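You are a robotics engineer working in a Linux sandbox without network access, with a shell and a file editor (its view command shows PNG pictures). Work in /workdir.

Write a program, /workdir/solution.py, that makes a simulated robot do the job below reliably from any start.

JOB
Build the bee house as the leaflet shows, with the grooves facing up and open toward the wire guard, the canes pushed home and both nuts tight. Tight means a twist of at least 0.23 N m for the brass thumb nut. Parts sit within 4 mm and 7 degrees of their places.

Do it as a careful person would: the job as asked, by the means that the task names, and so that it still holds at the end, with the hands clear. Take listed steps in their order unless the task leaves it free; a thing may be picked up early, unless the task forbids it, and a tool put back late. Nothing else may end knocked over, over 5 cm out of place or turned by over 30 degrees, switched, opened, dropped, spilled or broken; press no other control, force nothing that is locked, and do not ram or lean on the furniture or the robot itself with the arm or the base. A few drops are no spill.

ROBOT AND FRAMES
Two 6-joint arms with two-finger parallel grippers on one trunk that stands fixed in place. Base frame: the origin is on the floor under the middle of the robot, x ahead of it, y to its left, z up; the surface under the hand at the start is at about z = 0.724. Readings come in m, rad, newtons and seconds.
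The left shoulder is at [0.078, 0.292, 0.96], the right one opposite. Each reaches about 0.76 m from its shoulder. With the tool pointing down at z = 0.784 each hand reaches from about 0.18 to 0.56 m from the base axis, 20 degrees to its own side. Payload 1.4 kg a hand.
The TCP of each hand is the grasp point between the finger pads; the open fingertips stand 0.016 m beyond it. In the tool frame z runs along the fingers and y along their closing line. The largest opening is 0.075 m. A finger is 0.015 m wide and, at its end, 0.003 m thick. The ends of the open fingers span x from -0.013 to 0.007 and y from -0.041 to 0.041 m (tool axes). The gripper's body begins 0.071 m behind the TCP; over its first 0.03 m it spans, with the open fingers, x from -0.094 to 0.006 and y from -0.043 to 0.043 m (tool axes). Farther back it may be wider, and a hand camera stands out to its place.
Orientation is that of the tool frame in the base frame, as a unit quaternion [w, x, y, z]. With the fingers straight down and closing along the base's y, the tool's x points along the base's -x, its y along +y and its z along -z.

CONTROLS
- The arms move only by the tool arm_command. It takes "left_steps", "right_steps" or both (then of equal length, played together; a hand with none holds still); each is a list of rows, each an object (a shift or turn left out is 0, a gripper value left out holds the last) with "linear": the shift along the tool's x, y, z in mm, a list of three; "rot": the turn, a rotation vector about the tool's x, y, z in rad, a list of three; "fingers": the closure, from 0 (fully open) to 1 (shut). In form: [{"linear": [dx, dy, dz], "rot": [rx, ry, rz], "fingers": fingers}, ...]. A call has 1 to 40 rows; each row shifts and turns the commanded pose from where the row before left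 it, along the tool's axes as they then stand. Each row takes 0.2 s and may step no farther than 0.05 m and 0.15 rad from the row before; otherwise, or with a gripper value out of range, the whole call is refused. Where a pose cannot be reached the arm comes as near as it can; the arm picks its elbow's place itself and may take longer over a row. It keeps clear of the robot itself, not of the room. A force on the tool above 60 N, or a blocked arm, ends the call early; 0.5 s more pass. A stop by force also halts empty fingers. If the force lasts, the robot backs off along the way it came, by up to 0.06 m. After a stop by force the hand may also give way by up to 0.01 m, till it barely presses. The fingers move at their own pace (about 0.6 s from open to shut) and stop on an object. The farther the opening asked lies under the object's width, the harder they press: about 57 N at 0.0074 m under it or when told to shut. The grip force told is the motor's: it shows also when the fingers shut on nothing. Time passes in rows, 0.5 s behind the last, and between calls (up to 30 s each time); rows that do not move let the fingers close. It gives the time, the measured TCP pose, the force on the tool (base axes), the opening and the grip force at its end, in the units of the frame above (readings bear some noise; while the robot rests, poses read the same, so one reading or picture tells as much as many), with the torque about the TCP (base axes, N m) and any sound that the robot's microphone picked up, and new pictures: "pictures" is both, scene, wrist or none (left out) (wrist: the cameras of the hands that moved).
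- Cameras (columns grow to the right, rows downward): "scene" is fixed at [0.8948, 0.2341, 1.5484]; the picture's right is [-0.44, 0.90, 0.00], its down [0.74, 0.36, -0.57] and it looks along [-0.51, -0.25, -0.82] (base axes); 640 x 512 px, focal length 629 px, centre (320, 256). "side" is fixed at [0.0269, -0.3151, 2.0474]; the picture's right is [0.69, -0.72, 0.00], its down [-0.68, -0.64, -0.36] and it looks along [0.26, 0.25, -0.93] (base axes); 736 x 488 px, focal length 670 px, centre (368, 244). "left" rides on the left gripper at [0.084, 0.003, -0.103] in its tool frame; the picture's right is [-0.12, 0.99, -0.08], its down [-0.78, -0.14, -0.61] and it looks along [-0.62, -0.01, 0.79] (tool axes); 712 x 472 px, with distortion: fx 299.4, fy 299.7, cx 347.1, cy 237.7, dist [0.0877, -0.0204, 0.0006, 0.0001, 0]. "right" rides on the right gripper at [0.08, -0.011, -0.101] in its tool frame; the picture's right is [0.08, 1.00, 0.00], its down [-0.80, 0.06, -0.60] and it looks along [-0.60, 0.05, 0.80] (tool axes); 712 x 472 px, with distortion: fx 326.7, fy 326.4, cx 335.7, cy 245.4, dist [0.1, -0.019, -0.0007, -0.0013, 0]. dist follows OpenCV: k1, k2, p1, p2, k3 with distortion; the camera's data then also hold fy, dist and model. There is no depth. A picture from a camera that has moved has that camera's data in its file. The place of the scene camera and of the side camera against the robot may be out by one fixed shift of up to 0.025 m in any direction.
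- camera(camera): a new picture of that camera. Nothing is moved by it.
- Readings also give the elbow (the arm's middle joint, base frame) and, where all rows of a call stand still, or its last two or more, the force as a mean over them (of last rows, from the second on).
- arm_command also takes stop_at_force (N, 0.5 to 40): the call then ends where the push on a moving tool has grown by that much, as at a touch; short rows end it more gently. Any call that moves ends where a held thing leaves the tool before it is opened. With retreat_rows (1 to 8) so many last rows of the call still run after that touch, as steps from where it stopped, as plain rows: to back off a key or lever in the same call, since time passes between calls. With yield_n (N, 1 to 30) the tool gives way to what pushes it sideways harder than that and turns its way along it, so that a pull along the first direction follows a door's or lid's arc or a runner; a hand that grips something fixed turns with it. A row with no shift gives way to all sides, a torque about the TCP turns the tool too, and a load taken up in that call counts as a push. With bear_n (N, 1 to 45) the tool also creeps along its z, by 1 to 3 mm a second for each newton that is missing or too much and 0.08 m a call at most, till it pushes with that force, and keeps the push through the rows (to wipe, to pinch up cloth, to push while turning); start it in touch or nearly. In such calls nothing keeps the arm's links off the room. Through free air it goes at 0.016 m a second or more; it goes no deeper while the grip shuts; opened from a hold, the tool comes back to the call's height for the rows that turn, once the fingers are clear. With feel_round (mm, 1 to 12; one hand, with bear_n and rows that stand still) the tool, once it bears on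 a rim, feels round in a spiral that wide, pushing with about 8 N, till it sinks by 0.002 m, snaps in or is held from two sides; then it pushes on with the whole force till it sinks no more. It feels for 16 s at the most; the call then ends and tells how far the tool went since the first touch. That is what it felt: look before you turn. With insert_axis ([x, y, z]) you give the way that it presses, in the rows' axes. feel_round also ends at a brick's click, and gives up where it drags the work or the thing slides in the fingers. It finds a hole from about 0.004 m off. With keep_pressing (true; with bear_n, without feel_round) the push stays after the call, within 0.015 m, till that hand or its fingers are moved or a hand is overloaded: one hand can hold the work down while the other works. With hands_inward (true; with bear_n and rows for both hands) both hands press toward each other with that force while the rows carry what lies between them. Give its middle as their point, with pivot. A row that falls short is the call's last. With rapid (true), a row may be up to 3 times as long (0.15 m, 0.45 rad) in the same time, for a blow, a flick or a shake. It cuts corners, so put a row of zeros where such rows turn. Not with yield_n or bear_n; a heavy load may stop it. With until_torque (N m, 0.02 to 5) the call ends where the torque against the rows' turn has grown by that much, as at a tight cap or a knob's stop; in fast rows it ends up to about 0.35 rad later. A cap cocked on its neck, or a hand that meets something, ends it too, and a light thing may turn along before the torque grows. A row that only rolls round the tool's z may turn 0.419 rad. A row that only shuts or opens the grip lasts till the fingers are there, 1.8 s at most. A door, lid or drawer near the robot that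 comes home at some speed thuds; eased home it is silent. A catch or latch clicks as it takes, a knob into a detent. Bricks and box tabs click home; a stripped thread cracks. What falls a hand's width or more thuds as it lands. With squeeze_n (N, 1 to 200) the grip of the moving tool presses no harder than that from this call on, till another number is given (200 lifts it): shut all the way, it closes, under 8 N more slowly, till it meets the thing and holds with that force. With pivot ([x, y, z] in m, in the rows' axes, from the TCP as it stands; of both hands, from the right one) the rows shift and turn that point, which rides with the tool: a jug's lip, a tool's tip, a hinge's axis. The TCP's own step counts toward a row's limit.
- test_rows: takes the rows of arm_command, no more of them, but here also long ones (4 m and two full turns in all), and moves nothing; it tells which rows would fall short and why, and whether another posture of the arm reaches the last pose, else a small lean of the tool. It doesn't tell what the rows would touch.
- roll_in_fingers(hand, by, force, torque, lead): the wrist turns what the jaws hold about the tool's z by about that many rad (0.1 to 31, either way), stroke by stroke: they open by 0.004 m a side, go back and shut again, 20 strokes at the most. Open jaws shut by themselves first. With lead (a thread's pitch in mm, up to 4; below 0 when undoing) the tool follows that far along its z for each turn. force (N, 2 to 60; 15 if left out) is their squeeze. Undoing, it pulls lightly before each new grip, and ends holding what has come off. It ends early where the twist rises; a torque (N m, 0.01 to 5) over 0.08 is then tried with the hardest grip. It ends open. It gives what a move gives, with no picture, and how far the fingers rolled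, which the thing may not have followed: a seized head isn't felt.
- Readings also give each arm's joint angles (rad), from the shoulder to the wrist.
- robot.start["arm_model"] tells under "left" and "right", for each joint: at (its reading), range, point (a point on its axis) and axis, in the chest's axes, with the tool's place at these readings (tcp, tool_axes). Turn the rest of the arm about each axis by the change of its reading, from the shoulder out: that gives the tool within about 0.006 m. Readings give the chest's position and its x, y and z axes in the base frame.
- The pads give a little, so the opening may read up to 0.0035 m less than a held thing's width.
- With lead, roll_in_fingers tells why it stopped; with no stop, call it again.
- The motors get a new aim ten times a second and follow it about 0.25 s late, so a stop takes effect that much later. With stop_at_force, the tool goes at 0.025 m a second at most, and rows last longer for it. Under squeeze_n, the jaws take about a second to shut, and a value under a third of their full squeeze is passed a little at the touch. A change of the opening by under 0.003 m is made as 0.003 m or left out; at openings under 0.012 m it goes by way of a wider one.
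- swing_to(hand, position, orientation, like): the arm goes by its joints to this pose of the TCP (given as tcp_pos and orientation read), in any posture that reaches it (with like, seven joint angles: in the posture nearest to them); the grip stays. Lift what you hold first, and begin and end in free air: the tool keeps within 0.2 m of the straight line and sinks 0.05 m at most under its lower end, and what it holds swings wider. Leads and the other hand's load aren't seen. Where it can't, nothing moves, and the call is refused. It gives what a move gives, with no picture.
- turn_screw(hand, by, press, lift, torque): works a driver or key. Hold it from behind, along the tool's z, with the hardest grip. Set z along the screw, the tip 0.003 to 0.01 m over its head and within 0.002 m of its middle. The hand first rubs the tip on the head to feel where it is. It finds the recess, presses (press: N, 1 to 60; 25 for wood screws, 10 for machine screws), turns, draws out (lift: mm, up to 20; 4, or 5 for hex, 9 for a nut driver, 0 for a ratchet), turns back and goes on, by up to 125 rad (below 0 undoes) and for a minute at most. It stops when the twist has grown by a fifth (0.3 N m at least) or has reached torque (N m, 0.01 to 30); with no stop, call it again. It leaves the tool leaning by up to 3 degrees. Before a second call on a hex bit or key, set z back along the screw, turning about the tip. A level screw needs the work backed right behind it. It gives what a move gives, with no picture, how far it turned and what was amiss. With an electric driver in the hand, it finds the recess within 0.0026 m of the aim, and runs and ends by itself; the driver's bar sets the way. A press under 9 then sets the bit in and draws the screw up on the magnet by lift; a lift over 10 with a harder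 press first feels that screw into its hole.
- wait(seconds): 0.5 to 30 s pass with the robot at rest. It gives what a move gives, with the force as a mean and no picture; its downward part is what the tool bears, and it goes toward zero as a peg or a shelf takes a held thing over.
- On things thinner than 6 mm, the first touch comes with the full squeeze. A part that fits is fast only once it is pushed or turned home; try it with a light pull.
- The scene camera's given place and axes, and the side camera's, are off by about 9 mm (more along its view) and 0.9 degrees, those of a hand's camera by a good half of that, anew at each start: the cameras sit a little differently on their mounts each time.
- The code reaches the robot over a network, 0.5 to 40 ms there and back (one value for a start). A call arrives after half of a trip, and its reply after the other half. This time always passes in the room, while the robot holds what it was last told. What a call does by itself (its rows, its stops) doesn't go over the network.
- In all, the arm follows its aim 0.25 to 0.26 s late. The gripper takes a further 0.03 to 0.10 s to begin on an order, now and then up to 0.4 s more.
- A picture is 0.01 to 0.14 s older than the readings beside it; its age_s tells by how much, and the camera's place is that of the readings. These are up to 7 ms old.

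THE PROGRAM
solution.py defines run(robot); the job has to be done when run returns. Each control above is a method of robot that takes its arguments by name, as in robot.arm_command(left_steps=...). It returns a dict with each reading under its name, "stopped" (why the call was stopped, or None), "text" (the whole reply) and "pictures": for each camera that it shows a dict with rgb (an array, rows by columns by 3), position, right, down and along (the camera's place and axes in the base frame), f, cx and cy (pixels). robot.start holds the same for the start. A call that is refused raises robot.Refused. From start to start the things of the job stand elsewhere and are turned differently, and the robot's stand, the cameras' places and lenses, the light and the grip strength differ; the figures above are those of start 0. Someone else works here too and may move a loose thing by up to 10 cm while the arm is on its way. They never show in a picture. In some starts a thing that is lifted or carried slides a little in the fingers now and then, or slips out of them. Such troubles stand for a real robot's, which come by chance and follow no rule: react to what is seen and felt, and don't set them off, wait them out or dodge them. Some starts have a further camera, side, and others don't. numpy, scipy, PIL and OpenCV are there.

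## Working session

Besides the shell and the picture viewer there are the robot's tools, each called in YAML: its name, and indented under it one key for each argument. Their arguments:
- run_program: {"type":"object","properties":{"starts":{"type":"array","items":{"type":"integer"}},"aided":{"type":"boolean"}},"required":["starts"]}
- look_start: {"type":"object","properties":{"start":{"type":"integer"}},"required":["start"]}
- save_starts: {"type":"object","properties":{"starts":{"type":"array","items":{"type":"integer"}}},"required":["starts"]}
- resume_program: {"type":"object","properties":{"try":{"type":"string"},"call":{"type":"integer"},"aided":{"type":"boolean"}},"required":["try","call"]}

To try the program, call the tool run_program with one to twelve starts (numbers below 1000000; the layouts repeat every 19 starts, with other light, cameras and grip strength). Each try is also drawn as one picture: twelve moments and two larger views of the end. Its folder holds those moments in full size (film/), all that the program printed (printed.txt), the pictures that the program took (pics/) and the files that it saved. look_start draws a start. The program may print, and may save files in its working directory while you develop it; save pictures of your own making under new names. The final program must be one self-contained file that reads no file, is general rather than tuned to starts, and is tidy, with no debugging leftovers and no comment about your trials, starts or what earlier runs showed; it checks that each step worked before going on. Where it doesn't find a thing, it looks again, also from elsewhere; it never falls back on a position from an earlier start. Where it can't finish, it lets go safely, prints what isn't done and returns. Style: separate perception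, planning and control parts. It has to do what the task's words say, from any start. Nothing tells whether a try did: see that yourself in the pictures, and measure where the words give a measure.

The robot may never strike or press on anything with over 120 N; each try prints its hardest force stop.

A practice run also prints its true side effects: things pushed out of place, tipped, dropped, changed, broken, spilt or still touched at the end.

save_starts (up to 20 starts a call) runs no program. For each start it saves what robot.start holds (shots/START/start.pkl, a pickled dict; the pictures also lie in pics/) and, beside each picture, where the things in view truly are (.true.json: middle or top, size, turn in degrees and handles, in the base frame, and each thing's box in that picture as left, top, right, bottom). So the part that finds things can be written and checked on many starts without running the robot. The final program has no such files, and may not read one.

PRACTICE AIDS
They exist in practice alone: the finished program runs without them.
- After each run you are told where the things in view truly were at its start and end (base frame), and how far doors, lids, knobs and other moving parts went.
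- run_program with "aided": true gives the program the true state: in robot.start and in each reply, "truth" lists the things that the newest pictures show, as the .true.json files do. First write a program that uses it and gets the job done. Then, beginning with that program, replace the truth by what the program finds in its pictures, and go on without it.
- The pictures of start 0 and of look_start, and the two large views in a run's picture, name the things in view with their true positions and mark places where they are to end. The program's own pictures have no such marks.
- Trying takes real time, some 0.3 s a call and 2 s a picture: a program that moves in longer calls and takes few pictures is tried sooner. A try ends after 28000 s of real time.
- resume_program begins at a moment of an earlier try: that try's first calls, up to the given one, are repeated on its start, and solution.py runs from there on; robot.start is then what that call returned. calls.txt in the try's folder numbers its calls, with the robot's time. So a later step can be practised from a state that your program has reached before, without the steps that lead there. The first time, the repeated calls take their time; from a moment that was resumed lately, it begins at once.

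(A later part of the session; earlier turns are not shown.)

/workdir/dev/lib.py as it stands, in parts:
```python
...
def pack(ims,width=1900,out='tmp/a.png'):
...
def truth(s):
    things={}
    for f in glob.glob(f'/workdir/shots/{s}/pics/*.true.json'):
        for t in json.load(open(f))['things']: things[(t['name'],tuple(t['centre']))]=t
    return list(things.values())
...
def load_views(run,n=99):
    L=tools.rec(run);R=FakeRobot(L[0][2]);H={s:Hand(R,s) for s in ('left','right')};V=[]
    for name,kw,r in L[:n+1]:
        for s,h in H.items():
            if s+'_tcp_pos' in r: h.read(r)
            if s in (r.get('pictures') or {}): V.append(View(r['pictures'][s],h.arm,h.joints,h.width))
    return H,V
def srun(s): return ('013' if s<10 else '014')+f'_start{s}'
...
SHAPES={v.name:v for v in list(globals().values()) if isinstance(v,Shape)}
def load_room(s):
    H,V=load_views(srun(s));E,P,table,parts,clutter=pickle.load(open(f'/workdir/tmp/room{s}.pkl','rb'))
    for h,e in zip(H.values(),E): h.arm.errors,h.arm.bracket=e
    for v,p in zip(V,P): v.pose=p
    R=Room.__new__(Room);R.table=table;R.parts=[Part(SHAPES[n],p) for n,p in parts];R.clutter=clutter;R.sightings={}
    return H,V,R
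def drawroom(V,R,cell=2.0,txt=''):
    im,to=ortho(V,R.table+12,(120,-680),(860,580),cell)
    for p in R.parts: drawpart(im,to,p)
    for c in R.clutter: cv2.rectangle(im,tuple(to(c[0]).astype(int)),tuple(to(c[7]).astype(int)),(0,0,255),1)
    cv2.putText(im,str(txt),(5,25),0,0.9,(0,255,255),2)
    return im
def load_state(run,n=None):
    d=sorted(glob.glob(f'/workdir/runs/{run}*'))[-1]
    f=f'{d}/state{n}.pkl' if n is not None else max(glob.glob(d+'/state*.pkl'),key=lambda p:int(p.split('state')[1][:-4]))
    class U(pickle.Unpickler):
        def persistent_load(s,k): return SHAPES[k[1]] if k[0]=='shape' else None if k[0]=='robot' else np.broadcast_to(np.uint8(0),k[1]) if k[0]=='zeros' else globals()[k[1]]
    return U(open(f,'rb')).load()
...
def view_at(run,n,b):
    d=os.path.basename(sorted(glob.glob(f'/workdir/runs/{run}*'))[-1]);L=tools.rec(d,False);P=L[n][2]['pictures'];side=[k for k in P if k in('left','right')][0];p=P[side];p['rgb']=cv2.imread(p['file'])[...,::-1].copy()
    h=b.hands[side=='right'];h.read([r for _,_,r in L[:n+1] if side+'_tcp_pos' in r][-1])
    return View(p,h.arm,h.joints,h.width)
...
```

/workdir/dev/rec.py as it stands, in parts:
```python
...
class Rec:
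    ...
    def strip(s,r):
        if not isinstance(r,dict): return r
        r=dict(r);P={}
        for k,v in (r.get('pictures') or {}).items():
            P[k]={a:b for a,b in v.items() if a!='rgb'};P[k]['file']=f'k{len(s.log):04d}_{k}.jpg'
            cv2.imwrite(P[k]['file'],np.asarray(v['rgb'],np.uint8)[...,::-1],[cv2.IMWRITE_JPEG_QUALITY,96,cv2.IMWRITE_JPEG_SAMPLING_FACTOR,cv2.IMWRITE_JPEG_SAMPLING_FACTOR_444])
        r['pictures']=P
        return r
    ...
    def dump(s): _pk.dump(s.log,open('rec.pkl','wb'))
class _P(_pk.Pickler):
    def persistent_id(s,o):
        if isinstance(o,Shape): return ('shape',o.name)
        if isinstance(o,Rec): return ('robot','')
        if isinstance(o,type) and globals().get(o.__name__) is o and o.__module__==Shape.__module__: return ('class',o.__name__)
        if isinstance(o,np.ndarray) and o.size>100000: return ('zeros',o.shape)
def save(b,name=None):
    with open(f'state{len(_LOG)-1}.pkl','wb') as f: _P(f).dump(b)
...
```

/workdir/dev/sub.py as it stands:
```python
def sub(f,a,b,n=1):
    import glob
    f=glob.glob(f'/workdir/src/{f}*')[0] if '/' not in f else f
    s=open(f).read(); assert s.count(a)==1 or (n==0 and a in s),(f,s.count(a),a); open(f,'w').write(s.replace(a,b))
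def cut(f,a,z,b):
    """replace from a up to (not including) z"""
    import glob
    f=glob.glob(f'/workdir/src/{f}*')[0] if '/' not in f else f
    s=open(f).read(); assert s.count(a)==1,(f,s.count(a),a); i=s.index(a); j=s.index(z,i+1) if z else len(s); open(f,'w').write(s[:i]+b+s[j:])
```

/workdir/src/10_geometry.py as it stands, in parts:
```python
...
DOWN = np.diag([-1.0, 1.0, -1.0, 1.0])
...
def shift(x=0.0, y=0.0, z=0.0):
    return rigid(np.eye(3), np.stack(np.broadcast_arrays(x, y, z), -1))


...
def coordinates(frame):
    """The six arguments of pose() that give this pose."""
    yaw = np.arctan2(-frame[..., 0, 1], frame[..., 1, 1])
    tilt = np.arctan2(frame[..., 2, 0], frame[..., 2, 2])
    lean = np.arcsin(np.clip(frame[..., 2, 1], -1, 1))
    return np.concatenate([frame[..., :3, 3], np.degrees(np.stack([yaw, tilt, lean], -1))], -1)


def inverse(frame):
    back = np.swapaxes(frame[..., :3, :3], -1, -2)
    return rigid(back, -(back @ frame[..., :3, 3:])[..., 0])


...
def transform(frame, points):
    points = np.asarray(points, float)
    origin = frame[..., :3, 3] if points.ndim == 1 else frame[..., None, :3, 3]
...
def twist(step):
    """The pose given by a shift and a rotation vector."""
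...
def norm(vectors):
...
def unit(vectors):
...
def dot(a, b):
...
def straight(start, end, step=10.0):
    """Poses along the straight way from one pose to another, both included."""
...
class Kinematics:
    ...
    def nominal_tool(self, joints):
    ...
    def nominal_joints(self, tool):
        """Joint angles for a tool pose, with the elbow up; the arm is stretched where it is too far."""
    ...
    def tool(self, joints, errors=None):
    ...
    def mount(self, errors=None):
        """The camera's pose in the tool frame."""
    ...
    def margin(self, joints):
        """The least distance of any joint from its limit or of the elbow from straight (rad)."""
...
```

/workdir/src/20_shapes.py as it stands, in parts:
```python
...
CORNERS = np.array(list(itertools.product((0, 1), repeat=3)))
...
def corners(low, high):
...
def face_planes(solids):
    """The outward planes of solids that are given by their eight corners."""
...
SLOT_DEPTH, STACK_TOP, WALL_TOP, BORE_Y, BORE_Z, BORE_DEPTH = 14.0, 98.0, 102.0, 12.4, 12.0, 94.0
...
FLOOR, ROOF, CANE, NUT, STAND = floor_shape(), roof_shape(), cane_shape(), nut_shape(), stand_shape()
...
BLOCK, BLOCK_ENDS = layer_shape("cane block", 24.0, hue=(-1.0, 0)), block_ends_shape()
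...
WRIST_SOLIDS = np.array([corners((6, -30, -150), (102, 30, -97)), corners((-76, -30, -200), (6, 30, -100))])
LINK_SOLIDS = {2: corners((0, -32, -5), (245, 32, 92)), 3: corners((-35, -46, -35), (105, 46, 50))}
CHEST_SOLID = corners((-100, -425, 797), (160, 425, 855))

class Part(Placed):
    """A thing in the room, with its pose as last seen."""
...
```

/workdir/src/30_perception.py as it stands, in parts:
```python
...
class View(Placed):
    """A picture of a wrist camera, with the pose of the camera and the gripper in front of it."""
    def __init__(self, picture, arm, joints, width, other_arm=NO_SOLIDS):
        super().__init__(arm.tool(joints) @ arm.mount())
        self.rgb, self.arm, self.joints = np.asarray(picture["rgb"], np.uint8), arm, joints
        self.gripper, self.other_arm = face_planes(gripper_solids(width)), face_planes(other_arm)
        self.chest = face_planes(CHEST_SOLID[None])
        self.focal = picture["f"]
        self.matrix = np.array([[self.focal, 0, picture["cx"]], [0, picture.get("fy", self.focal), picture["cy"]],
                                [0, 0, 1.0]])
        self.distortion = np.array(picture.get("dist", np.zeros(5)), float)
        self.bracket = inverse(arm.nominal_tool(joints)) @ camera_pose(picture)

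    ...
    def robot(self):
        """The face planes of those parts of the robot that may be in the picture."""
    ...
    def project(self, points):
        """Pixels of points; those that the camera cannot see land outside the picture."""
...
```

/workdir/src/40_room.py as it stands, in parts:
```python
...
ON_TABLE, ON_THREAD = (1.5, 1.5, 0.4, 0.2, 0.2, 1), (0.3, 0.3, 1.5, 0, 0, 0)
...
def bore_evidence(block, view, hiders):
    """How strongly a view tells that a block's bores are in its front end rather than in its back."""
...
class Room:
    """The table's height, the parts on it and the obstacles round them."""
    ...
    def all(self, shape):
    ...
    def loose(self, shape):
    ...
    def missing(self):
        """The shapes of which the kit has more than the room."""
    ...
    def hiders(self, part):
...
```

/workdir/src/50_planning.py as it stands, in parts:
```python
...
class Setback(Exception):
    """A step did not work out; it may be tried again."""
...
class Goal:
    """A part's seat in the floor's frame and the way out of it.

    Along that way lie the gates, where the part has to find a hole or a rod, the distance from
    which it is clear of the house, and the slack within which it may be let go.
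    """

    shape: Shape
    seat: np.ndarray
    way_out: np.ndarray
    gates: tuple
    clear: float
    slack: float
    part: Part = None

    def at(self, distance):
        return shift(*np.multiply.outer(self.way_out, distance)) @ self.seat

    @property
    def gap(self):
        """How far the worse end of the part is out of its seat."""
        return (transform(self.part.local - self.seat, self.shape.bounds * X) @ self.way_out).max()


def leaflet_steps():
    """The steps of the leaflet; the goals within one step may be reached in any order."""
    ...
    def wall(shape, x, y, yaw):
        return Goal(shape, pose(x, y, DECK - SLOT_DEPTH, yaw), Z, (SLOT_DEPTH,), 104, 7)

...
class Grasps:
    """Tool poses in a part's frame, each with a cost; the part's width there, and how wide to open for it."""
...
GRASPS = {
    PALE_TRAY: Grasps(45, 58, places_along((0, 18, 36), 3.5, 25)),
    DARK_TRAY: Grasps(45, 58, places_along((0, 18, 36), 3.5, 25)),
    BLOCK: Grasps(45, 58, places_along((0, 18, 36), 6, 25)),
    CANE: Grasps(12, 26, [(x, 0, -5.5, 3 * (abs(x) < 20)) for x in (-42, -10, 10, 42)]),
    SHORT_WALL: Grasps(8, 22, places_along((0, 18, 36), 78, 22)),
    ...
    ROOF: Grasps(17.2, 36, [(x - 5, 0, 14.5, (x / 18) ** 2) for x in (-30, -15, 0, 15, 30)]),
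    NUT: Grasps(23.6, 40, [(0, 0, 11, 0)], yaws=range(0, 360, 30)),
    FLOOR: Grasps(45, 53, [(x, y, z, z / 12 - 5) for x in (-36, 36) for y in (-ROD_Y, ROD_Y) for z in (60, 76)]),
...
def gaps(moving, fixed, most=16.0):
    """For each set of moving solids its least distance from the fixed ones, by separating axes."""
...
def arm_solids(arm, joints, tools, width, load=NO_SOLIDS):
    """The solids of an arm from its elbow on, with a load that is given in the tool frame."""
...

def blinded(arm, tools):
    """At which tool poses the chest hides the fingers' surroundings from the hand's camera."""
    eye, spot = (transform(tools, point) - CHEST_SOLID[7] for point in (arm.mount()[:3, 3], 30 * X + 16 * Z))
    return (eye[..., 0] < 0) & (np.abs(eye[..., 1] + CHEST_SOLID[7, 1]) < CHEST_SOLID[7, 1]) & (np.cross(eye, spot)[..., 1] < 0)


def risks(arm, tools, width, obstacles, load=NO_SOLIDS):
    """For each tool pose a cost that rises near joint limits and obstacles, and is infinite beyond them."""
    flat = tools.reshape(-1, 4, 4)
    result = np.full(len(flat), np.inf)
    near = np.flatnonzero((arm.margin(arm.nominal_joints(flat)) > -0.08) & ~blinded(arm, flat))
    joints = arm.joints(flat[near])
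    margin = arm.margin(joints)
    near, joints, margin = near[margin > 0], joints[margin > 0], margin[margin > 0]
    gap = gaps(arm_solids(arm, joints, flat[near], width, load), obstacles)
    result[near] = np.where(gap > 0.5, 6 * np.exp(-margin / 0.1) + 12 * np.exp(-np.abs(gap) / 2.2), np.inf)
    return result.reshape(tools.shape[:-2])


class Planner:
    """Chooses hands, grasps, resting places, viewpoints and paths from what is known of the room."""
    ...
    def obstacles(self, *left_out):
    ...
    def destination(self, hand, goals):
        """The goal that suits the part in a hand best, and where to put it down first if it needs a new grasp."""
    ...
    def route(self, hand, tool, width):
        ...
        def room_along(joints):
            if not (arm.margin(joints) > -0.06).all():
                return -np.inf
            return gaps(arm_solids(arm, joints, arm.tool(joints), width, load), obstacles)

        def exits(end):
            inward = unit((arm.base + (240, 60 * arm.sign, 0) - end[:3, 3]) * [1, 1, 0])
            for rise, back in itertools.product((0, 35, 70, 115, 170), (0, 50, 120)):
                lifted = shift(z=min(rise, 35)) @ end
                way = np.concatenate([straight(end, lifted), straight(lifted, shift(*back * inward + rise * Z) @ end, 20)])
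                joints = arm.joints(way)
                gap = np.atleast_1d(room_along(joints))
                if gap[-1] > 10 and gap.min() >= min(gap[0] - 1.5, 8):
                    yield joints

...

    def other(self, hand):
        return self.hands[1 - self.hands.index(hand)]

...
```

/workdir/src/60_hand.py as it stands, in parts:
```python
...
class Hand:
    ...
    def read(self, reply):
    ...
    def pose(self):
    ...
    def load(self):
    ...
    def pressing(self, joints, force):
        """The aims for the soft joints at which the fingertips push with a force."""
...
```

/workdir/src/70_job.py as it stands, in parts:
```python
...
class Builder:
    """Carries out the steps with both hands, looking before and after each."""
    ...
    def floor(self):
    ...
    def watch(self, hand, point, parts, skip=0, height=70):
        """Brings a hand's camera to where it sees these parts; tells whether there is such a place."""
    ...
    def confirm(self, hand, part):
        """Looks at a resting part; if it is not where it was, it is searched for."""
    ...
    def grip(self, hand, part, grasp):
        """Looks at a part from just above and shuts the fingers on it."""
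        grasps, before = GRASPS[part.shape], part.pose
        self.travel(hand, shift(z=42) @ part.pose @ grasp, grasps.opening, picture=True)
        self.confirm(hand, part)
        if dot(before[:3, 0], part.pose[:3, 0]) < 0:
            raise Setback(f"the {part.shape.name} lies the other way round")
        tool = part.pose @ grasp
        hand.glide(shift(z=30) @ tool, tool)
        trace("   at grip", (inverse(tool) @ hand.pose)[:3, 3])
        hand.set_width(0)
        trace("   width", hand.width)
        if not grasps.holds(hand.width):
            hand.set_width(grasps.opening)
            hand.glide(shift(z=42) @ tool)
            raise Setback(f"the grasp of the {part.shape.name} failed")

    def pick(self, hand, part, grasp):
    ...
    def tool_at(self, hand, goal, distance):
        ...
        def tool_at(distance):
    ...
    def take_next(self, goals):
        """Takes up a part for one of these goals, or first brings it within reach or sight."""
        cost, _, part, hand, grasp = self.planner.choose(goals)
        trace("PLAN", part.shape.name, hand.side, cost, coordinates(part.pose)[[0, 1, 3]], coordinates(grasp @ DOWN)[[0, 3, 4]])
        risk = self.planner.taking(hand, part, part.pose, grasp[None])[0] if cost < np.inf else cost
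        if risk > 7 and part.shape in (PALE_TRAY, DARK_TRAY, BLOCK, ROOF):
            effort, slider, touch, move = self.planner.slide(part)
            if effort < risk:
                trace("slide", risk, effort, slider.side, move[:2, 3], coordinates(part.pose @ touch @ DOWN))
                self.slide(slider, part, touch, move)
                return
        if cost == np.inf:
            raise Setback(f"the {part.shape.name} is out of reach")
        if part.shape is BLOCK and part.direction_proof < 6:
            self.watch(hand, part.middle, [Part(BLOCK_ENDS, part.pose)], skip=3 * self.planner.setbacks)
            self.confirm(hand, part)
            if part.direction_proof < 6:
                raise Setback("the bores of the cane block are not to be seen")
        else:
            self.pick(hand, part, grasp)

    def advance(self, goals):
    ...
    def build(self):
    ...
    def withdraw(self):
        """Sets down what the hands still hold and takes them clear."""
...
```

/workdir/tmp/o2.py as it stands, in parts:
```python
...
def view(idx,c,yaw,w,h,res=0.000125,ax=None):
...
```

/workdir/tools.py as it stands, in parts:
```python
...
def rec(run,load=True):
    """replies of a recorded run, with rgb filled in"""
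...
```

View /workdir/tmp/a.png

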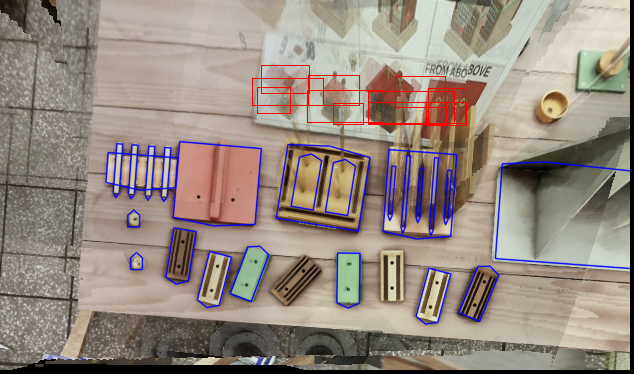

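```bash
cd /workdir && ./tr 043_start2 | grep -v -E "fly|SETB" | awk '$1>=137 && $1<=141' | cut -c1-150; cat > tmp/r2.py <<'E'
exec(open('dev/lib.py').read())
ims=[]
for n in range(138,145):
    b=load_state('043_start2',n);blk=b.room.loose(BLOCK)[0];v=view_at('043_start2',n,b);v.pose=b.hands[1].view.pose
    print(n,round(blk.direction_proof,1),coordinates(blk.pose)[[0,1,3]],'eye',transform(inverse(blk.pose),v.eye),round(bore_evidence(blk,v,b.room.hiders(blk)),1))
    c=v.project(blk.middle).astype(int);im=cv2.copyMakeBorder(v.rgb[...,::-1],100,100,100,100,0)[c[1]+20:c[1]+180,c[0]+10:c[0]+190]
    ims.append(cv2.resize(im[::-1,::-1],None,fx=1.45,fy=1.45))
pack(ims)
E
./py tmp/r2.py
```

```text
137     look l [0.93 -0.76 -1.2] *flor:0.87/108 *cack:0.86/120 daay:0.89/280 roof:0.78/258 shll:0.87/54
137    placed 0.86 [-0.65 -0.58 0.12 -0.03 -0.15 0.39]
137 PLAN cane block right 3.47 [311.5 -27.1 -11.2] [31.5 -0.00 30.0]
138     look r [-0.48 -0.43 0.84] *cack:0.79/140 flor:0.77/297 daay:0.69/128 cack:0.72/66 roof:0.78/123
138 PLAN cane block right 4.10 [311.8 -27.2 -11.0] [31.5 -0.00 30.0]
139     look r [-1.0 0.10 -0.19] *cack:0.77/127 flor:0.75/233 loll:0.53/52 cack:0.76/94 wack:0.65/29
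139 PLAN cane block right 3.79 [311.7 -27.4 -11.1] [31.5 -0.00 30.0]
140     look r [0.98 -0.71 0.11] *cack:0.83/108 roof:0.77/280 flor:0.81/171 daay:0.74/89 wird:0.66/89
140 PLAN cane block right 5.22 [312.2 -27.8 -11.0] [30.2 -0.00 40.0]
141     look r [-0.37 0.53 0.78] *cack:0.82/121 wird:0.56/144 roof:0.66/160 flor:0.82/156 loll:0.65/92
141 PLAN cane block right 6.01 [311.8 -27.0 -11.3] [30.2 -0.00 40.0]
138 3.8 [311.8  -27.2  -11.01] eye [-186.28  -47.21  243.24] 3.8
139 3.8 [311.68 -27.4  -11.12] eye [ 111.37 -257.57  116.08] 0.0
140 3.8 [312.16 -27.83 -11.02] eye [-167.1    10.56  377.16] 0.0
141 3.8 [311.78 -26.97 -11.32] eye [-147.38 -208.11  321.77] 0.0
142 3.8 [312.22 -27.2  -11.15] eye [  97.82 -221.88  186.7 ] 0.0
143 3.8 [312.57 -27.71 -11.17] eye [  8.53 -27.53 309.78] 0.0
144 3.8 [312.1  -27.91 -10.99] eye [ -94.44 -136.73  376.76] 0.0
```

View /workdir/tmp/a.png

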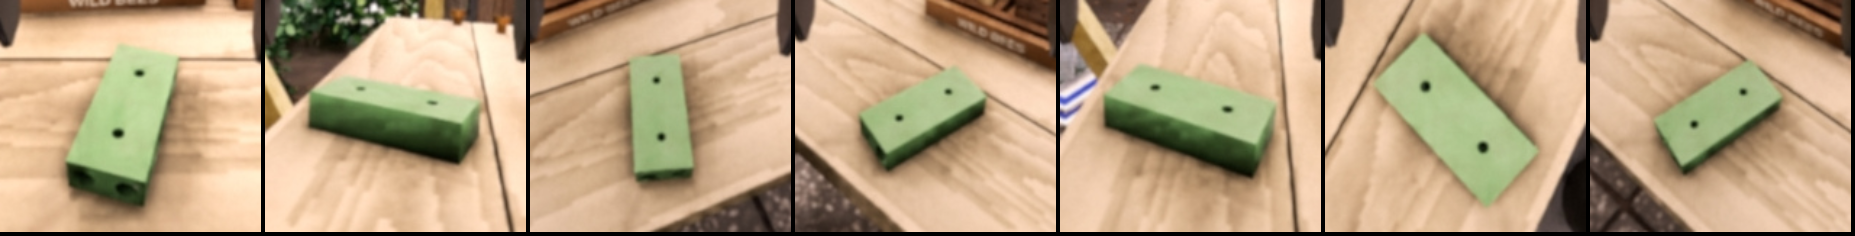

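```bash
cd /workdir && cat > tmp/ed.py <<'E'
exec(open('dev/sub.py').read())
sub('20',"CHEST_SOLID = corners((-100, -425, 797), (160, 425, 855))","CHEST_SOLID, CHEST_SHADE = corners((-100, -425, 797), (158, 425, 858)), corners((-100, -430, 792), (168, 430, 864))")
sub('30',"face_planes(CHEST_SOLID[None])","face_planes(CHEST_SHADE[None])")
cut('50',"def blinded(arm, tools):","def risks(",'''def blindness(arm, tools):
    """For each tool pose a cost that rises as the chest hides the fingers' surroundings from the camera."""
    eye, spot = (transform(tools, point) - CHEST_SHADE[7] for point in (arm.mount()[:3, 3], 40 * X + 16 * Z))
    above = (eye[..., 0] < 0) & (np.abs(eye[..., 1] + CHEST_SHADE[7, 1]) < CHEST_SHADE[7, 1])
    return above * np.maximum(np.cross(unit(spot - eye), unit(eye * [1, 0, 1]))[..., 1], 0) * 40


''')
sub('50',"(arm.margin(arm.nominal_joints(flat)) > -0.08) & ~blinded(arm, flat))","arm.margin(arm.nominal_joints(flat)) > -0.08)")
sub('50',"    return result.reshape(tools.shape[:-2])","    return result.reshape(tools.shape[:-2]) + blindness(arm, tools)")
sub('50','''    which it is clear of the house, and the slack within which it may be let go.
''','''    which it is clear of the house, and the slack within which it may be let go. Far out, the way
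    may bow to the front or back.
''')
sub('50','''    part: Part = None

    def at(self, distance):
        return shift(*np.multiply.outer(self.way_out, distance)) @ self.seat
''','''    bow: float = 0.0
    part: Part = None

    def at(self, distance):
        return shift(self.bow * (distance / self.clear) ** 3) @ shift(*np.multiply.outer(self.way_out, distance)) @ self.seat
''')
sub('50',"(SLOT_DEPTH,), 104, 7)","(SLOT_DEPTH,), 104, 7, 9 * np.sign(x))")
cut('50',"        def exits(end):","    def other(self, hand):",'''        def exits(end, wanted):
            inward = unit((arm.base + (240, 60 * arm.sign, 0) - end[:3, 3]) * [1, 1, 0])
            for rise, back in itertools.product((0, 35, 70, 115, 170), (0, 50, 120)):
                for corner in (shift(z=min(rise, 35)) @ end, shift(*min(back, 50) * inward) @ end):
                    joints = arm.joints(np.concatenate([straight(end, corner),
                                                        straight(corner, shift(*back * inward + rise * Z) @ end, 20)]))
                    gap = room_along(joints)
                    if gap[-1] > wanted + 2 and gap.min() >= min(gap[0] - 1.5, wanted):
                        yield joints
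                        break

        def length(joints):
            return np.abs(np.diff(joints, axis=0) * [2, 2, 2, 1, 1, 0.7]).max(1).sum()

        for wanted in (8, 3):
            ways = []
            for first, last in itertools.product(exits(arm.tool(hand.joints), wanted), exits(tool, wanted)):
                between = np.linspace(first[-1], last[-1], int(length(np.array([first[-1], last[-1]])) / 0.07) + 2)
                ways.append((between, np.concatenate([first, between, last[::-1]])))
            for between, way in sorted(ways, key=lambda pair: length(pair[1])):
                gap = room_along(between)
                if gap.min() >= min(2 * wanted - 1, gap[0] - 0.5, gap[-1] - 0.5) > 0:
                    return way
        return None

''')
sub('50','''            if not (arm.margin(joints) > -0.06).all():
                return -np.inf
''','''            if arm.margin(joints).min() < min(arm.margin(joints[0]), 0) - 0.06:
                return np.array([-np.inf])
''')
sub('70','''        if part.shape is BLOCK and part.direction_proof < 6:
            self.watch(hand, part.middle, [Part(BLOCK_ENDS, part.pose)], skip=3 * self.planner.setbacks)
            self.confirm(hand, part)
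            if part.direction_proof < 6:
                raise Setback("the bores of the cane block are not to be seen")
        else:
            self.pick(hand, part, grasp)
''','''        self.pick(hand, part, grasp)
''')
sub('70','''        self.confirm(hand, part)
        if dot(before''','''        self.confirm(hand, part)
        if part.shape is BLOCK and part.direction_proof < 6 - self.planner.setbacks / 2:
            self.watch(hand, part.middle, [Part(BLOCK_ENDS, part.pose)], skip=self.planner.setbacks // 2)
            self.confirm(hand, part)
            raise Setback("the bores of the cane block are not to be seen")
        if dot(before''')
E
python3 tmp/ed.py && cat dev/sub.py | head -20 && cat > dev/mkrooms.py <<'E'
exec(open('dev/lib.py').read())
import io
src=open('dev/rec.py').read();_pk=pickle
class Rec: pass
exec(src[src.index('class _P('):src.index('def save(')])
for s in map(int,sys.argv[1:]):
    H,V=load_views(srun(s),8);b=Builder.__new__(Builder);b.robot=None;b.hands=list(H.values())
    for h in b.hands: h.robot=None;h.picture=None
    t=time.time();b.room=Room(V);b.planner=Planner(b.room,b.hands);b.steps=leaflet_steps();b.room.sightings={}
    _P(open(f'tmp/b{s}.pkl','wb')).dump(b);print(s,len(V),[m.name for m in b.room.missing()],round(time.time()-t),flush=True)
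E
export OMP_NUM_THREADS=1 OPENBLAS_NUM_THREADS=1; (./py dev/mkrooms.py 0 2 4 6 8 10 12 14 16 18 > tmp/o1.txt 2>&1 &  ./py dev/mkrooms.py 1 3 5 7 9 11 13 15 17 > tmp/o2.txt 2>&1; wait); cat tmp/o1.txt tmp/o2.txt | tr '\n' ';'
```

```text
def sub(f,a,b,n=1):
    import glob
    f=glob.glob(f'/workdir/src/{f}*')[0] if '/' not in f else f
    s=open(f).read(); assert s.count(a)==1 or (n==0 and a in s),(f,s.count(a),a); open(f,'w').write(s.replace(a,b))
def cut(f,a,z,b):
    """replace from a up to (not including) z"""
    import glob
    f=glob.glob(f'/workdir/src/{f}*')[0] if '/' not in f else f
    s=open(f).read(); assert s.count(a)==1,(f,s.count(a),a); i=s.index(a); j=s.index(z,i+1) if z else len(s); open(f,'w').write(s[:i]+b+s[j:])
0 18 [] 29;2 18 [] 30;4 18 [] 29;6 18 [] 30;8 18 [] 29;10 18 [] 28;12 18 [] 28;14 18 [] 29;16 18 [] 28;18 18 [] 25;1 18 [] 29;3 18 [] 30;5 18 [] 30;7 18 [] 29;9 18 [] 29;11 18 ['dark tray'] 30;13 18 [] 28;15 18 [] 29;17 18 [] 28;
```

```bash
cd /workdir && cat > dev/dry.py <<'E'
exec(open('dev/lib.py').read())
import traceback
def save(b): pass
def loadb(f):
    class U(pickle.Unpickler):
        def persistent_load(s,k): return SHAPES[k[1]] if k[0]=='shape' else None if k[0]=='robot' else np.broadcast_to(np.uint8(0),k[1]) if k[0]=='zeros' else globals()[k[1]]
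    return U(open(f,'rb')).load()
class FR:
    class Refused(Exception): pass
    def __init__(s,b): s.b=b;s.aim={h.side:h.reading for h in b.hands};s.w={h.side:75. for h in b.hands};s.n=0;s.want=0;s.tq=0
    def arm_command(s,**kw):
        s.n+=1;r={}
        for h in s.b.hands:
            k=h.side
            for row in kw.get(k+'_steps',[]):
                s.aim[k]=s.aim[k]@twist(np.r_[row.get('linear',[0,0,0]),row.get('rot',[0,0,0])].astype(float))
                if 'fingers' in row: s.w[k]=max(75*(1-row['fingers']),s.want)
            q=h.arm.nominal_joints(s.aim[k])-h.lead-h.droop
            if h.held: q=q-(h.pressing(q,Z*h.held.shape.weight)-q)
            T=h.arm.nominal_tool(np.clip(q,h.arm.LOW,h.arm.HIGH))
            r.update({k+'_orientation':Rotation.from_matrix(T[:3,:3]).as_quat(scalar_first=True),k+'_tcp_pos':T[:3,3]/1000,k+'_width':s.w[k]/1000,k+'_force':[0,0,0],k+'_wrist_torque':[0,0,s.tq]})
        return r
class FF:
    def quality(s,p,unseen=0): return .85
class Dry(Builder):
    def look(s,hands,doubts):
        for h in hands: h.view.pose=h.pose@h.arm.mount()
        for p,d in doubts.items():
            p.direction_proof=9
            if p.shape is NUT and d is ON_THREAD: p.local=shift(z=-min(3,p.local[2,3]-114))@p.local
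            elif not p.parent: p.local=p.local@pose(*s.rng.normal(size=2)*.7,0,s.rng.normal()*.3)
        return FF()
    def grip(s,h,p,g):
        s.robot.want=GRASPS[p.shape].width-1
        try: super().grip(h,p,g)
        finally: s.robot.want=0
    def pick(s,h,p,g):
        super().pick(h,p,g);p.local=p.local@pose(*s.rng.normal(size=6)*((1.5,.3,1,.5,1,.5) if p.shape is not NUT else (.5,.5,1,0,0,0)))
    def turn(s,h,t,firm):
        s.robot.want=22;s.robot.tq=.4
        try: return super().turn(h,t,firm)
        finally: s.robot.want=0
    def bring_floor_near(s,place):
        super().bring_floor_near(place);s.floor.local=shift(*s.rng.normal(size=2)*5)@s.floor.local@pose(yaw=s.rng.normal()*2);OUT.append('@%d,%d,%d'%tuple(coordinates(s.floor.pose)[[0,1,3]]))
    def search(s,shape,near=None): s.room.parts.append(Part(shape,pose(*HIDDEN[:2],s.room.table,HIDDEN[2])));return s.room.parts[-1]
def trace(*a):
    k=a[0].strip()
    if k=='PLAN': OUT.append(''.join(x[0] for x in a[1].split()).upper()+a[2][0]+(f'({a[3]:.0f})' if a[3]>6 else ''))
    elif k=='SETBACK': OUT.append('!!'+str(a[1]))
    elif k in('slide','stroke'): OUT.append(k)
    elif k=='floor path' and a[3]<0: OUT.append(f'gap{a[3]:.0f}')
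    elif k=='nut' and OUT[-1]!=f'n{a[1][0]}{a[2]}': OUT.append(f'n{a[1][0]}{a[2]}')
if __name__=='__main__':
  for arg in sys.argv[1:]:
    s=int(arg)%19;b=loadb(f'tmp/b{s}.pkl');b.__class__=Dry;b.rng=np.random.default_rng(int(arg));b.planner.chance=np.random.default_rng(int(arg));b.robot=FR(b);b.steps=leaflet_steps();OUT=[];t=time.time()
    if s==11: u=[u for u in truth(11) if 'dark' in u['name'] and u['centre'][1]<-.4][0];HIDDEN=(u['centre'][0]*1000,u['centre'][1]*1000,u['yaw']+90)
    for h in b.hands: h.robot=b.robot;h.aim=h.reading
    try: b.build();b.withdraw();res='OK'
    except Setback as e: res='FAIL'
    except Exception: res='CRASH '+traceback.format_exc(-2)
    print(arg,res,b.robot.n,f'{time.time()-t:.0f}s',' '.join(k if len(g:=list(g))==1 else f'{k}x{len(g)}' for k,g in itertools.groupby(OUT)) if 0 else ' '.join(k+(f'x{n}' if n>1 else '') for k,n in ((k,len(list(g))) for k,g in itertools.groupby(OUT))),flush=True)
E
sed -i "s/' '.join(k if len(g:=list(g))==1 else f'{k}x{len(g)}' for k,g in itertools.groupby(OUT)) if 0 else //" dev/dry.py
cat > dry <<'E'
#!/bin/bash
cd /workdir; export OMP_NUM_THREADS=1 OPENBLAS_NUM_THREADS=1
echo "$@" | tr ' ' '\n' | xargs -P2 -n1 ./py dev/dry.py > tmp/dry.txt 2>&1; sort -n tmp/dry.txt
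E
chmod +x dry; ./dry $(seq 0 18)
```

```text
0 OK 339 29s DTr PTr DTr PTr(7) DTl(8) DTr PTr(9) PTr CBr CBr(8) CBr stroke @413,-25,3 Clx4 stroke @388,-32,-3 SWrx3 WGr LWr Rl(8) Rl Nl Nl(8) Nr nr31 nl11 nr31
1 OK 349 29s PTl DTr(9) DTr DTl(9) DTr PTr(9) PTl PTl(9) PTr DTr(9) DTr CBr CBr(8) CBl stroke @418,-36,3 Clx4 stroke @385,-24,0 SWrx3 WGr LWr Rr Nlx2 nl30 nr31 nl30
2 OK 337 27s PTl DTl PTr(9) PTl DTr(9) DTr PTr(9) PTl DTl(9) DTr CBl CBl(8) CBr stroke @424,-15,0 Clx4 stroke @382,-3,2 SWrx3 WGr LWr Rl Nlx2 nr30 nl30 nr30
3 OK 351 32s PTr(8) DTl(8) DTr PTr(9) PTl DTr(9) DTr PTr(9) PTl DTr(9) DTr CBr CBl(8) CBl stroke @419,-32,3 Clx4 stroke @390,-22,1 SWrx3 WGr LWr Rl Nlx2 nl30 nr31 nl30
4 FAIL 276 25s DTr PTrx2 DTr PTr DTr(9) DTr CBr CBl(8) CBr stroke gap-4 stroke @411,-50,0 Clx4 gap-6 stroke @388,-22,0 SWrx3 WGr LWr Rr Nl Nl(inf) !!the nut is out of reach Nl(inf) !!the nut is out of reach Nl(inf) !!the nut is out of reach Nl(inf) !!the nut is out of reach Nl(inf) !!the nut is out of reach Nl(inf) !!the nut is out of reach Nl(inf) !!the nut is out of reach Nl(inf) !!the nut is out of reach
5 OK 342 34s PTr DTr PTl DTr PTl(10) PTl DTl(9) DTl CBr CBl(9) CBl gap-2 stroke @423,-15,-3 Clx4 gap-6 stroke @384,-17,2 SWrx3 WGr LWr Rl(7) Rl Nl Nl(24) Nr nr31 nl30 nr31
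6 OK 320 20s PTl DTr PTl DTr DTl(7) PTr(9) PTl CBl(7) CBl(inf) slide CBl(16) slide CBl(11) slide CBl(7) stroke @414,-1,0 Clx4 gap-4 stroke @383,-9,1 SWrx3 WGr LWr Rl Nlx2 nr31 nl30 nr31
7 OK 339 32s DTr PTl DTr PTl(9) PTl DTl(9) DTl PTl(9) PTl CBl CBr stroke @423,3,0 Clx4 stroke @385,-2,-1 SWrx3 WGr LWr Rl(7) Rl Nl Nl(10) Nr nl31 nr31 nl31
8 OK 360 35s PTr DTr(9) DTr DTl(8) DTr PTl(9) PTr DTr(9) DTr PTr(9) PTr CBr CBl(8) CBr stroke @417,-74,-1 Clx4 stroke @379,-57,-6 SWrx3 WGr LWr Rl(inf) slide Rl Nl Nl(8) Nr nr30
9 FAIL 251 25s PTr DTrx2 PTl DTr(12) DTr PTl(inf) slide PTr(11) slide PTr(7) CBr CBl(8) CBr @417,-126,-6 Clx4 gap-3 stroke gap-4 @386,-94,-11 SWrx3 WGr LWr Rr !!no free way for the right handx8
10 OK 335 35s DTr PTrx2 DTl(11) DTl DTl(9) DTl PTl(11) PTl CBr CBl(9) CBr @396,-44,-3 Clx4 @390,-50,-3 SWrx3 WGr LWr Rl(7) Rr Nl Nl(33) Nr nr30
11 FAIL 69 5s DTr PTr(8) DTr PTr(10) PTl(8) PTr DTl(inf) !!the dark tray is out of reach DTl(inf) !!the dark tray is out of reach DTl(inf) !!the dark tray is out of reach DTl(inf) !!the dark tray is out of reach DTl(inf) !!the dark tray is out of reach DTl(inf) !!the dark tray is out of reach DTl(inf) !!the dark tray is out of reach DTl(inf) !!the dark tray is out of reach
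12 FAIL 282 23s DTr PTr DTr PTl DTr PTr CBl(8) CBr CBl(8) CBr stroke @425,-22,0 Clx4 stroke @390,-2,-1 SWrx3 WGr LWr Rl Nlx2 !!no free way for the left handx8
13 OK 299 18s PTr DTl PTl DTr DTl PTr CBl CBr stroke @419,-40,-1 Clx4 stroke @379,-21,0 SWrx3 WGr LWr Rl Nlx2 nl31 nr30 nl31
14 OK 331 26s PTl DTr PTl DTl(9) DTr PTl(9) PTl DTr(9) DTl CBl CBl(9) CBr stroke @417,-25,0 Clx4 stroke @386,-6,-2 SWrx3 WGr LWr Rl Nlx2 nr30 nl30 nr30
15 OK 362 46s PTr DTr PTl DTl(8) DTr PTr(15) PTr DTl(inf) !!the dark tray is out of reach DTl(inf) !!the dark tray is out of reach DTl(inf) !!the dark tray is out of reach DTl(inf) slide DTrx3 CBl CBr(6) gap-6 stroke @422,-106,-10 Clx4 stroke @394,-101,-9 SWrx3 WGr LWr Rl(7) Rr Nl(7) Nr Nl(7) Nr nr31
16 OK 337 34s PTl DTl PTl DTl(10) DTr PTr(7) DTr(13) DTr CBr(8) CBr CBl(9) CBr stroke @407,-68,0 Clx4 stroke @376,-72,-8 SWrx3 WGr LWr Rr Nl Nl(7) Nr nr31
17 OK 339 30s DTr PTl(9) PTr DTr PTl(9) PTr PTr(9) PTl DTr(9) DTr CBr CBr(9) CBr stroke @419,-19,-1 Clx4 stroke @393,-17,0 SWrx3 WGr LWr Rl Nlx2 nr30 nl31 nr30
18 OK 314 20s PTr DTr PTl DTl(9) DTr PTr DTl(9) DTr CBrx2 stroke @420,-38,1 Clx4 stroke @380,-11,0 SWrx3 WGr LWr Rl Nlx2 nr30 nl31 nr30
```

```bash
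cd /workdir && python3 - <<'E'
exec(open('dev/sub.py').read())
sub('dev/dry.py',"    except Setback as e: res='FAIL'\n","""    except Setback as e:
        res='FAIL';src=open('dev/rec.py').read();_pk=pickle;Rec=FR;exec(src[src.index('class _P('):src.index('def save(')]);b.__class__=Builder;_P(open(f'tmp/f{s}.pkl','wb')).dump(b)
""")
sub('dev/dry.py','''def loadb(f):
    class U(pickle.Unpickler):
        def persistent_load(s,k): return SHAPES[k[1]] if k[0]=='shape' else None if k[0]=='robot' else np.broadcast_to(np.uint8(0),k[1]) if k[0]=='zeros' else globals()[k[1]]
    return U(open(f,'rb')).load()
''','')
open('dev/lib.py','a').write('''def loadb(f):
    class U(pickle.Unpickler):
        def persistent_load(s,k): return SHAPES[k[1]] if k[0]=='shape' else None if k[0]=='robot' else np.broadcast_to(np.uint8(0),k[1]) if k[0]=='zeros' else globals()[k[1]]
    return U(open(f,'rb')).load()
def why(b,hand,tool,width,*left):
    ob=np.concatenate([b.planner.obstacles(hand.held,*left),b.planner.other(hand).solids]);q=hand.arm.joints(tool);S=arm_solids(hand.arm,q,tool,width,hand.load)
    g=np.array([gaps(S[:,None],x[None]) for x in ob]);i,j=np.unravel_index(g.argmin(),g.shape)
    return f'gap {g.min():.1f} own {j} vs {ob[i].mean(0).round()} margin {hand.arm.margin(q):.2f} q {q}'
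''')
sub('50','NUT: Grasps(23.6, 40, [(0, 0, 11, 0)], yaws=range(0, 360, 30)),','NUT: Grasps(23.6, 40, [(0, 0, 11, 0)], range(0, 360, 20), (-30, -15, 0, 15, 30, 40, 50, 54)),')
E
./dry 4 9 11 12 | cut -c1-260; cat > tmp/r3.py <<'E'
exec(open('dev/lib.py').read())
ims=[]
for s in (4,9,11,12,15):
    b=loadb(f'tmp/b{s}.pkl');H,V,R=load_room(s);ims.append(drawroom(V,b.room,txt=s))
pack(ims)
E
./py tmp/r3.py
```

```text
4 FAIL 276 27s DTr PTrx2 DTr PTr DTr(9) DTr CBr CBl(8) CBr stroke gap-4 stroke @411,-50,0 Clx4 gap-6 stroke @388,-22,0 SWrx3 WGr LWr Rr Nl Nl(inf) !!the nut is out of reach Nl(inf) !!the nut is out of reach Nl(inf) !!the nut is out of reach Nl(inf) !!the nut i
9 FAIL 251 26s PTr DTrx2 PTl DTr(12) DTr PTl(inf) slide PTr(11) slide PTr(7) CBr CBl(8) CBr @417,-126,-6 Clx4 gap-3 stroke gap-4 @386,-94,-11 SWrx3 WGr LWr Rr !!no free way for the right handx8
11 FAIL 69 5s DTr PTr(8) DTr PTr(10) PTl(8) PTr DTl(inf) !!the dark tray is out of reach DTl(inf) !!the dark tray is out of reach DTl(inf) !!the dark tray is out of reach DTl(inf) !!the dark tray is out of reach DTl(inf) !!the dark tray is out of reach DTl(inf
12 OK 315 21s DTr PTr DTr PTl DTr PTr CBl(8) CBr CBl(8) CBr stroke @425,-22,0 Clx4 stroke @390,-2,-1 SWrx3 WGr LWr Rl Nlx2 nl31 nr30 nl31
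```

View /workdir/tmp/a.png

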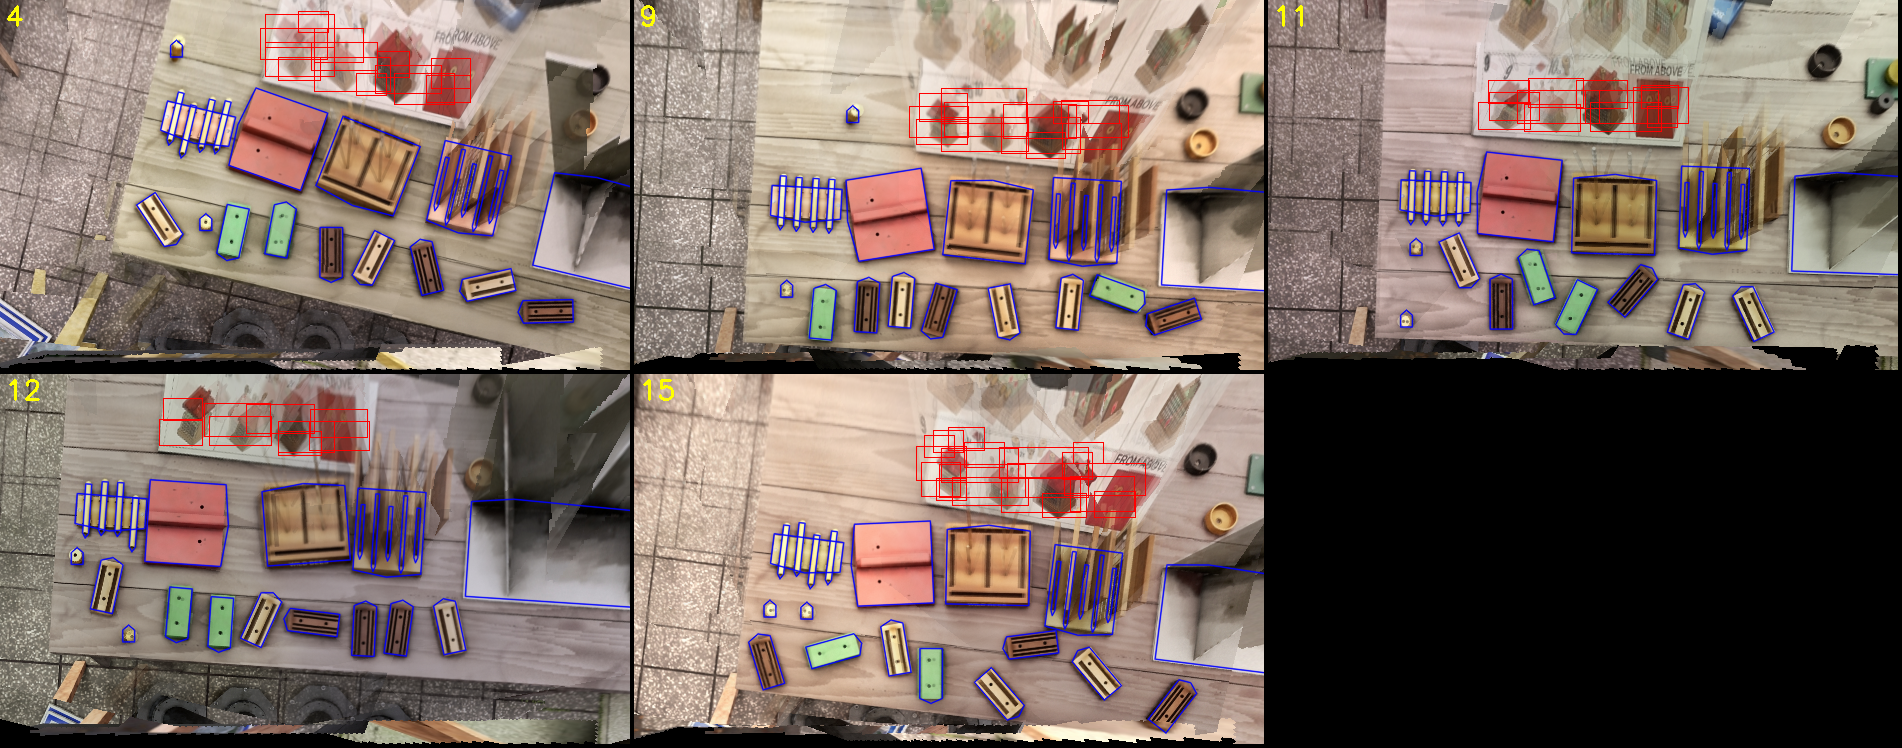

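```bash
cd /workdir && cat > tmp/r3.py <<'E'
exec(open('dev/lib.py').read())
b=loadb('tmp/f4.pkl');nut=b.room.loose(NUT)[0];h=b.hands[0];print(nut.pose[:3,3],b.room.table,h.arm.errors[12:15])
for tilt in (50,54,58):
  for low in (11,15):
    G=Grasps(23.6,40,[(0,0,low,0)],[-6],[tilt]);t=shift(*nut.pose[:3,3])@G.tools[0];print(tilt,low,why(b,h,t,40,nut))
b=loadb('tmp/f9.pkl');h=b.hands[1];print(coordinates(h.pose@DOWN),why(b,h,h.pose,17))
g=[g for g in b.steps if g][0];goal,spot=b.planner.destination(h,g);t=b.tool_at(h,goal,goal.clear) if spot is None else shift(z=35)@spot@inverse(h.held.local);print(spot is None,coordinates(t@DOWN),why(b,h,t,17))
for z in (35,70,115,170): print(z,why(b,h,shift(z=z)@h.pose,17))
print([t for t in truth(4) if 'nut' in t['name']])
E
./py tmp/r3.py
```

```text
[758.66 227.89 725.13] 725.1871162461576 [ 0.23 -2.26 -0.67]
50 11 gap 8.7 own 9 vs [613. 185. 726.] margin -0.08 q [0.1  1.59 0.3  0.43 1.58 0.02]
50 15 gap 12.7 own 9 vs [613. 185. 726.] margin -0.08 q [0.1  1.58 0.3  0.44 1.58 0.02]
54 11 gap -1.7 own 9 vs [613. 185. 726.] margin 0.09 q [0.1  1.45 0.63 0.16 1.58 0.02]
54 15 gap 2.3 own 9 vs [613. 185. 726.] margin 0.09 q [0.1  1.44 0.63 0.17 1.58 0.02]
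58 11 gap -12.0 own 9 vs [613. 185. 726.] margin 0.18 q [ 0.1   1.39  0.81 -0.03  1.58  0.02]
58 15 gap -8.0 own 9 vs [613. 185. 726.] margin 0.18 q [ 0.1   1.38  0.82 -0.02  1.58  0.02]
[430.24  66.85 787.09  99.1   10.05  -0.01] gap 1.6 own 11 vs [403. -35. 778.] margin 0.08 q [ 0.8   1.25  0.61  1.15  1.43 -0.92]
False [295.04  92.71 786.53  79.86   9.84   0.5 ] gap 13.8 own 11 vs [ 385. -102.  734.] margin 0.42 q [ 1.03  0.89  1.3   0.76  1.5  -0.35]
35 gap 1.6 own 11 vs [403. -35. 778.] margin -0.01 q [ 0.8   1.27  0.43  1.31  1.43 -0.92]
70 gap 2.6 own 11 vs [403. -35. 778.] margin -0.08 q [ 0.8   1.27  0.29  1.44  1.43 -0.92]
115 gap 16.0 own 0 vs [ 385. -102.  734.] margin -0.08 q [ 0.8   1.19  0.29  1.52  1.43 -0.92]
170 gap 16.0 own 0 vs [ 385. -102.  734.] margin -0.08 q [ 0.79  1.09  0.29  1.61  1.43 -0.93]
[]
```

```bash
cd /workdir && cat > tmp/r3.py <<'E'
exec(open('dev/lib.py').read())
ims=[];C=[]
for run in ('043_start5','043_start3','043_start2'):
    b=load_state(run);L=tools.rec(run,False)
    for n in range(1,len(L)):
        if 'left_tcp_pos' not in L[n][2]: continue
        for h in b.hands: h.read(L[n][2])
        for h in b.hands:
            if h.picture:
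                o=b.planner.other(h);cam=o.arm.tool(o.joints)@o.arm.mount();me=h.arm.tool(h.joints)@h.arm.mount();p=transform(inverse(me),cam[:3,3])
                if p[2]>30 and abs(p[0])<p[2] and -.65*p[2]<p[1]<.5*p[2]: C.append((norm(p)/(.2+abs(unit(me[:3,3]-cam[:3,3])@cam[:3,0])),run,n,h.side))
for c,run,n,side in sorted(C)[:9:3]:
    b=load_state(run);L=tools.rec(run,False)
    for h in b.hands: h.read(L[n][2])
    h=b.hands[side=='right'];p=h.picture;p['rgb']=cv2.imread(p['file'])[...,::-1].copy();v=View(p,h.arm,h.joints,h.width);o=b.planner.other(h);T=o.arm.tool(o.joints)
    im=cv2.resize((255*(v.rgb[...,::-1]/255.)**.55).astype(np.uint8),None,fx=2,fy=2,interpolation=cv2.INTER_CUBIC);c=transform(T,WRIST_SOLIDS[0])
    for i,j in itertools.combinations(range(8),2):
        if (CORNERS[i]!=CORNERS[j]).sum()==1:
            for q in v.project(np.linspace(c[i],c[j],15)): cv2.circle(im,tuple((2*q).astype(int)),1,(0,0,255),-1)
    m=(2*v.project((T@o.arm.mount())[:3,3])).astype(int);cv2.circle(im,tuple(m),4,(0,255,0),-1)
    ims.append(cv2.copyMakeBorder(im,300,300,300,300,0)[m[1]+80:m[1]+520,m[0]:m[0]+600][::-1,::-1])
pack(ims)
E
./py tmp/r3.py
```

```text
(no output)
```

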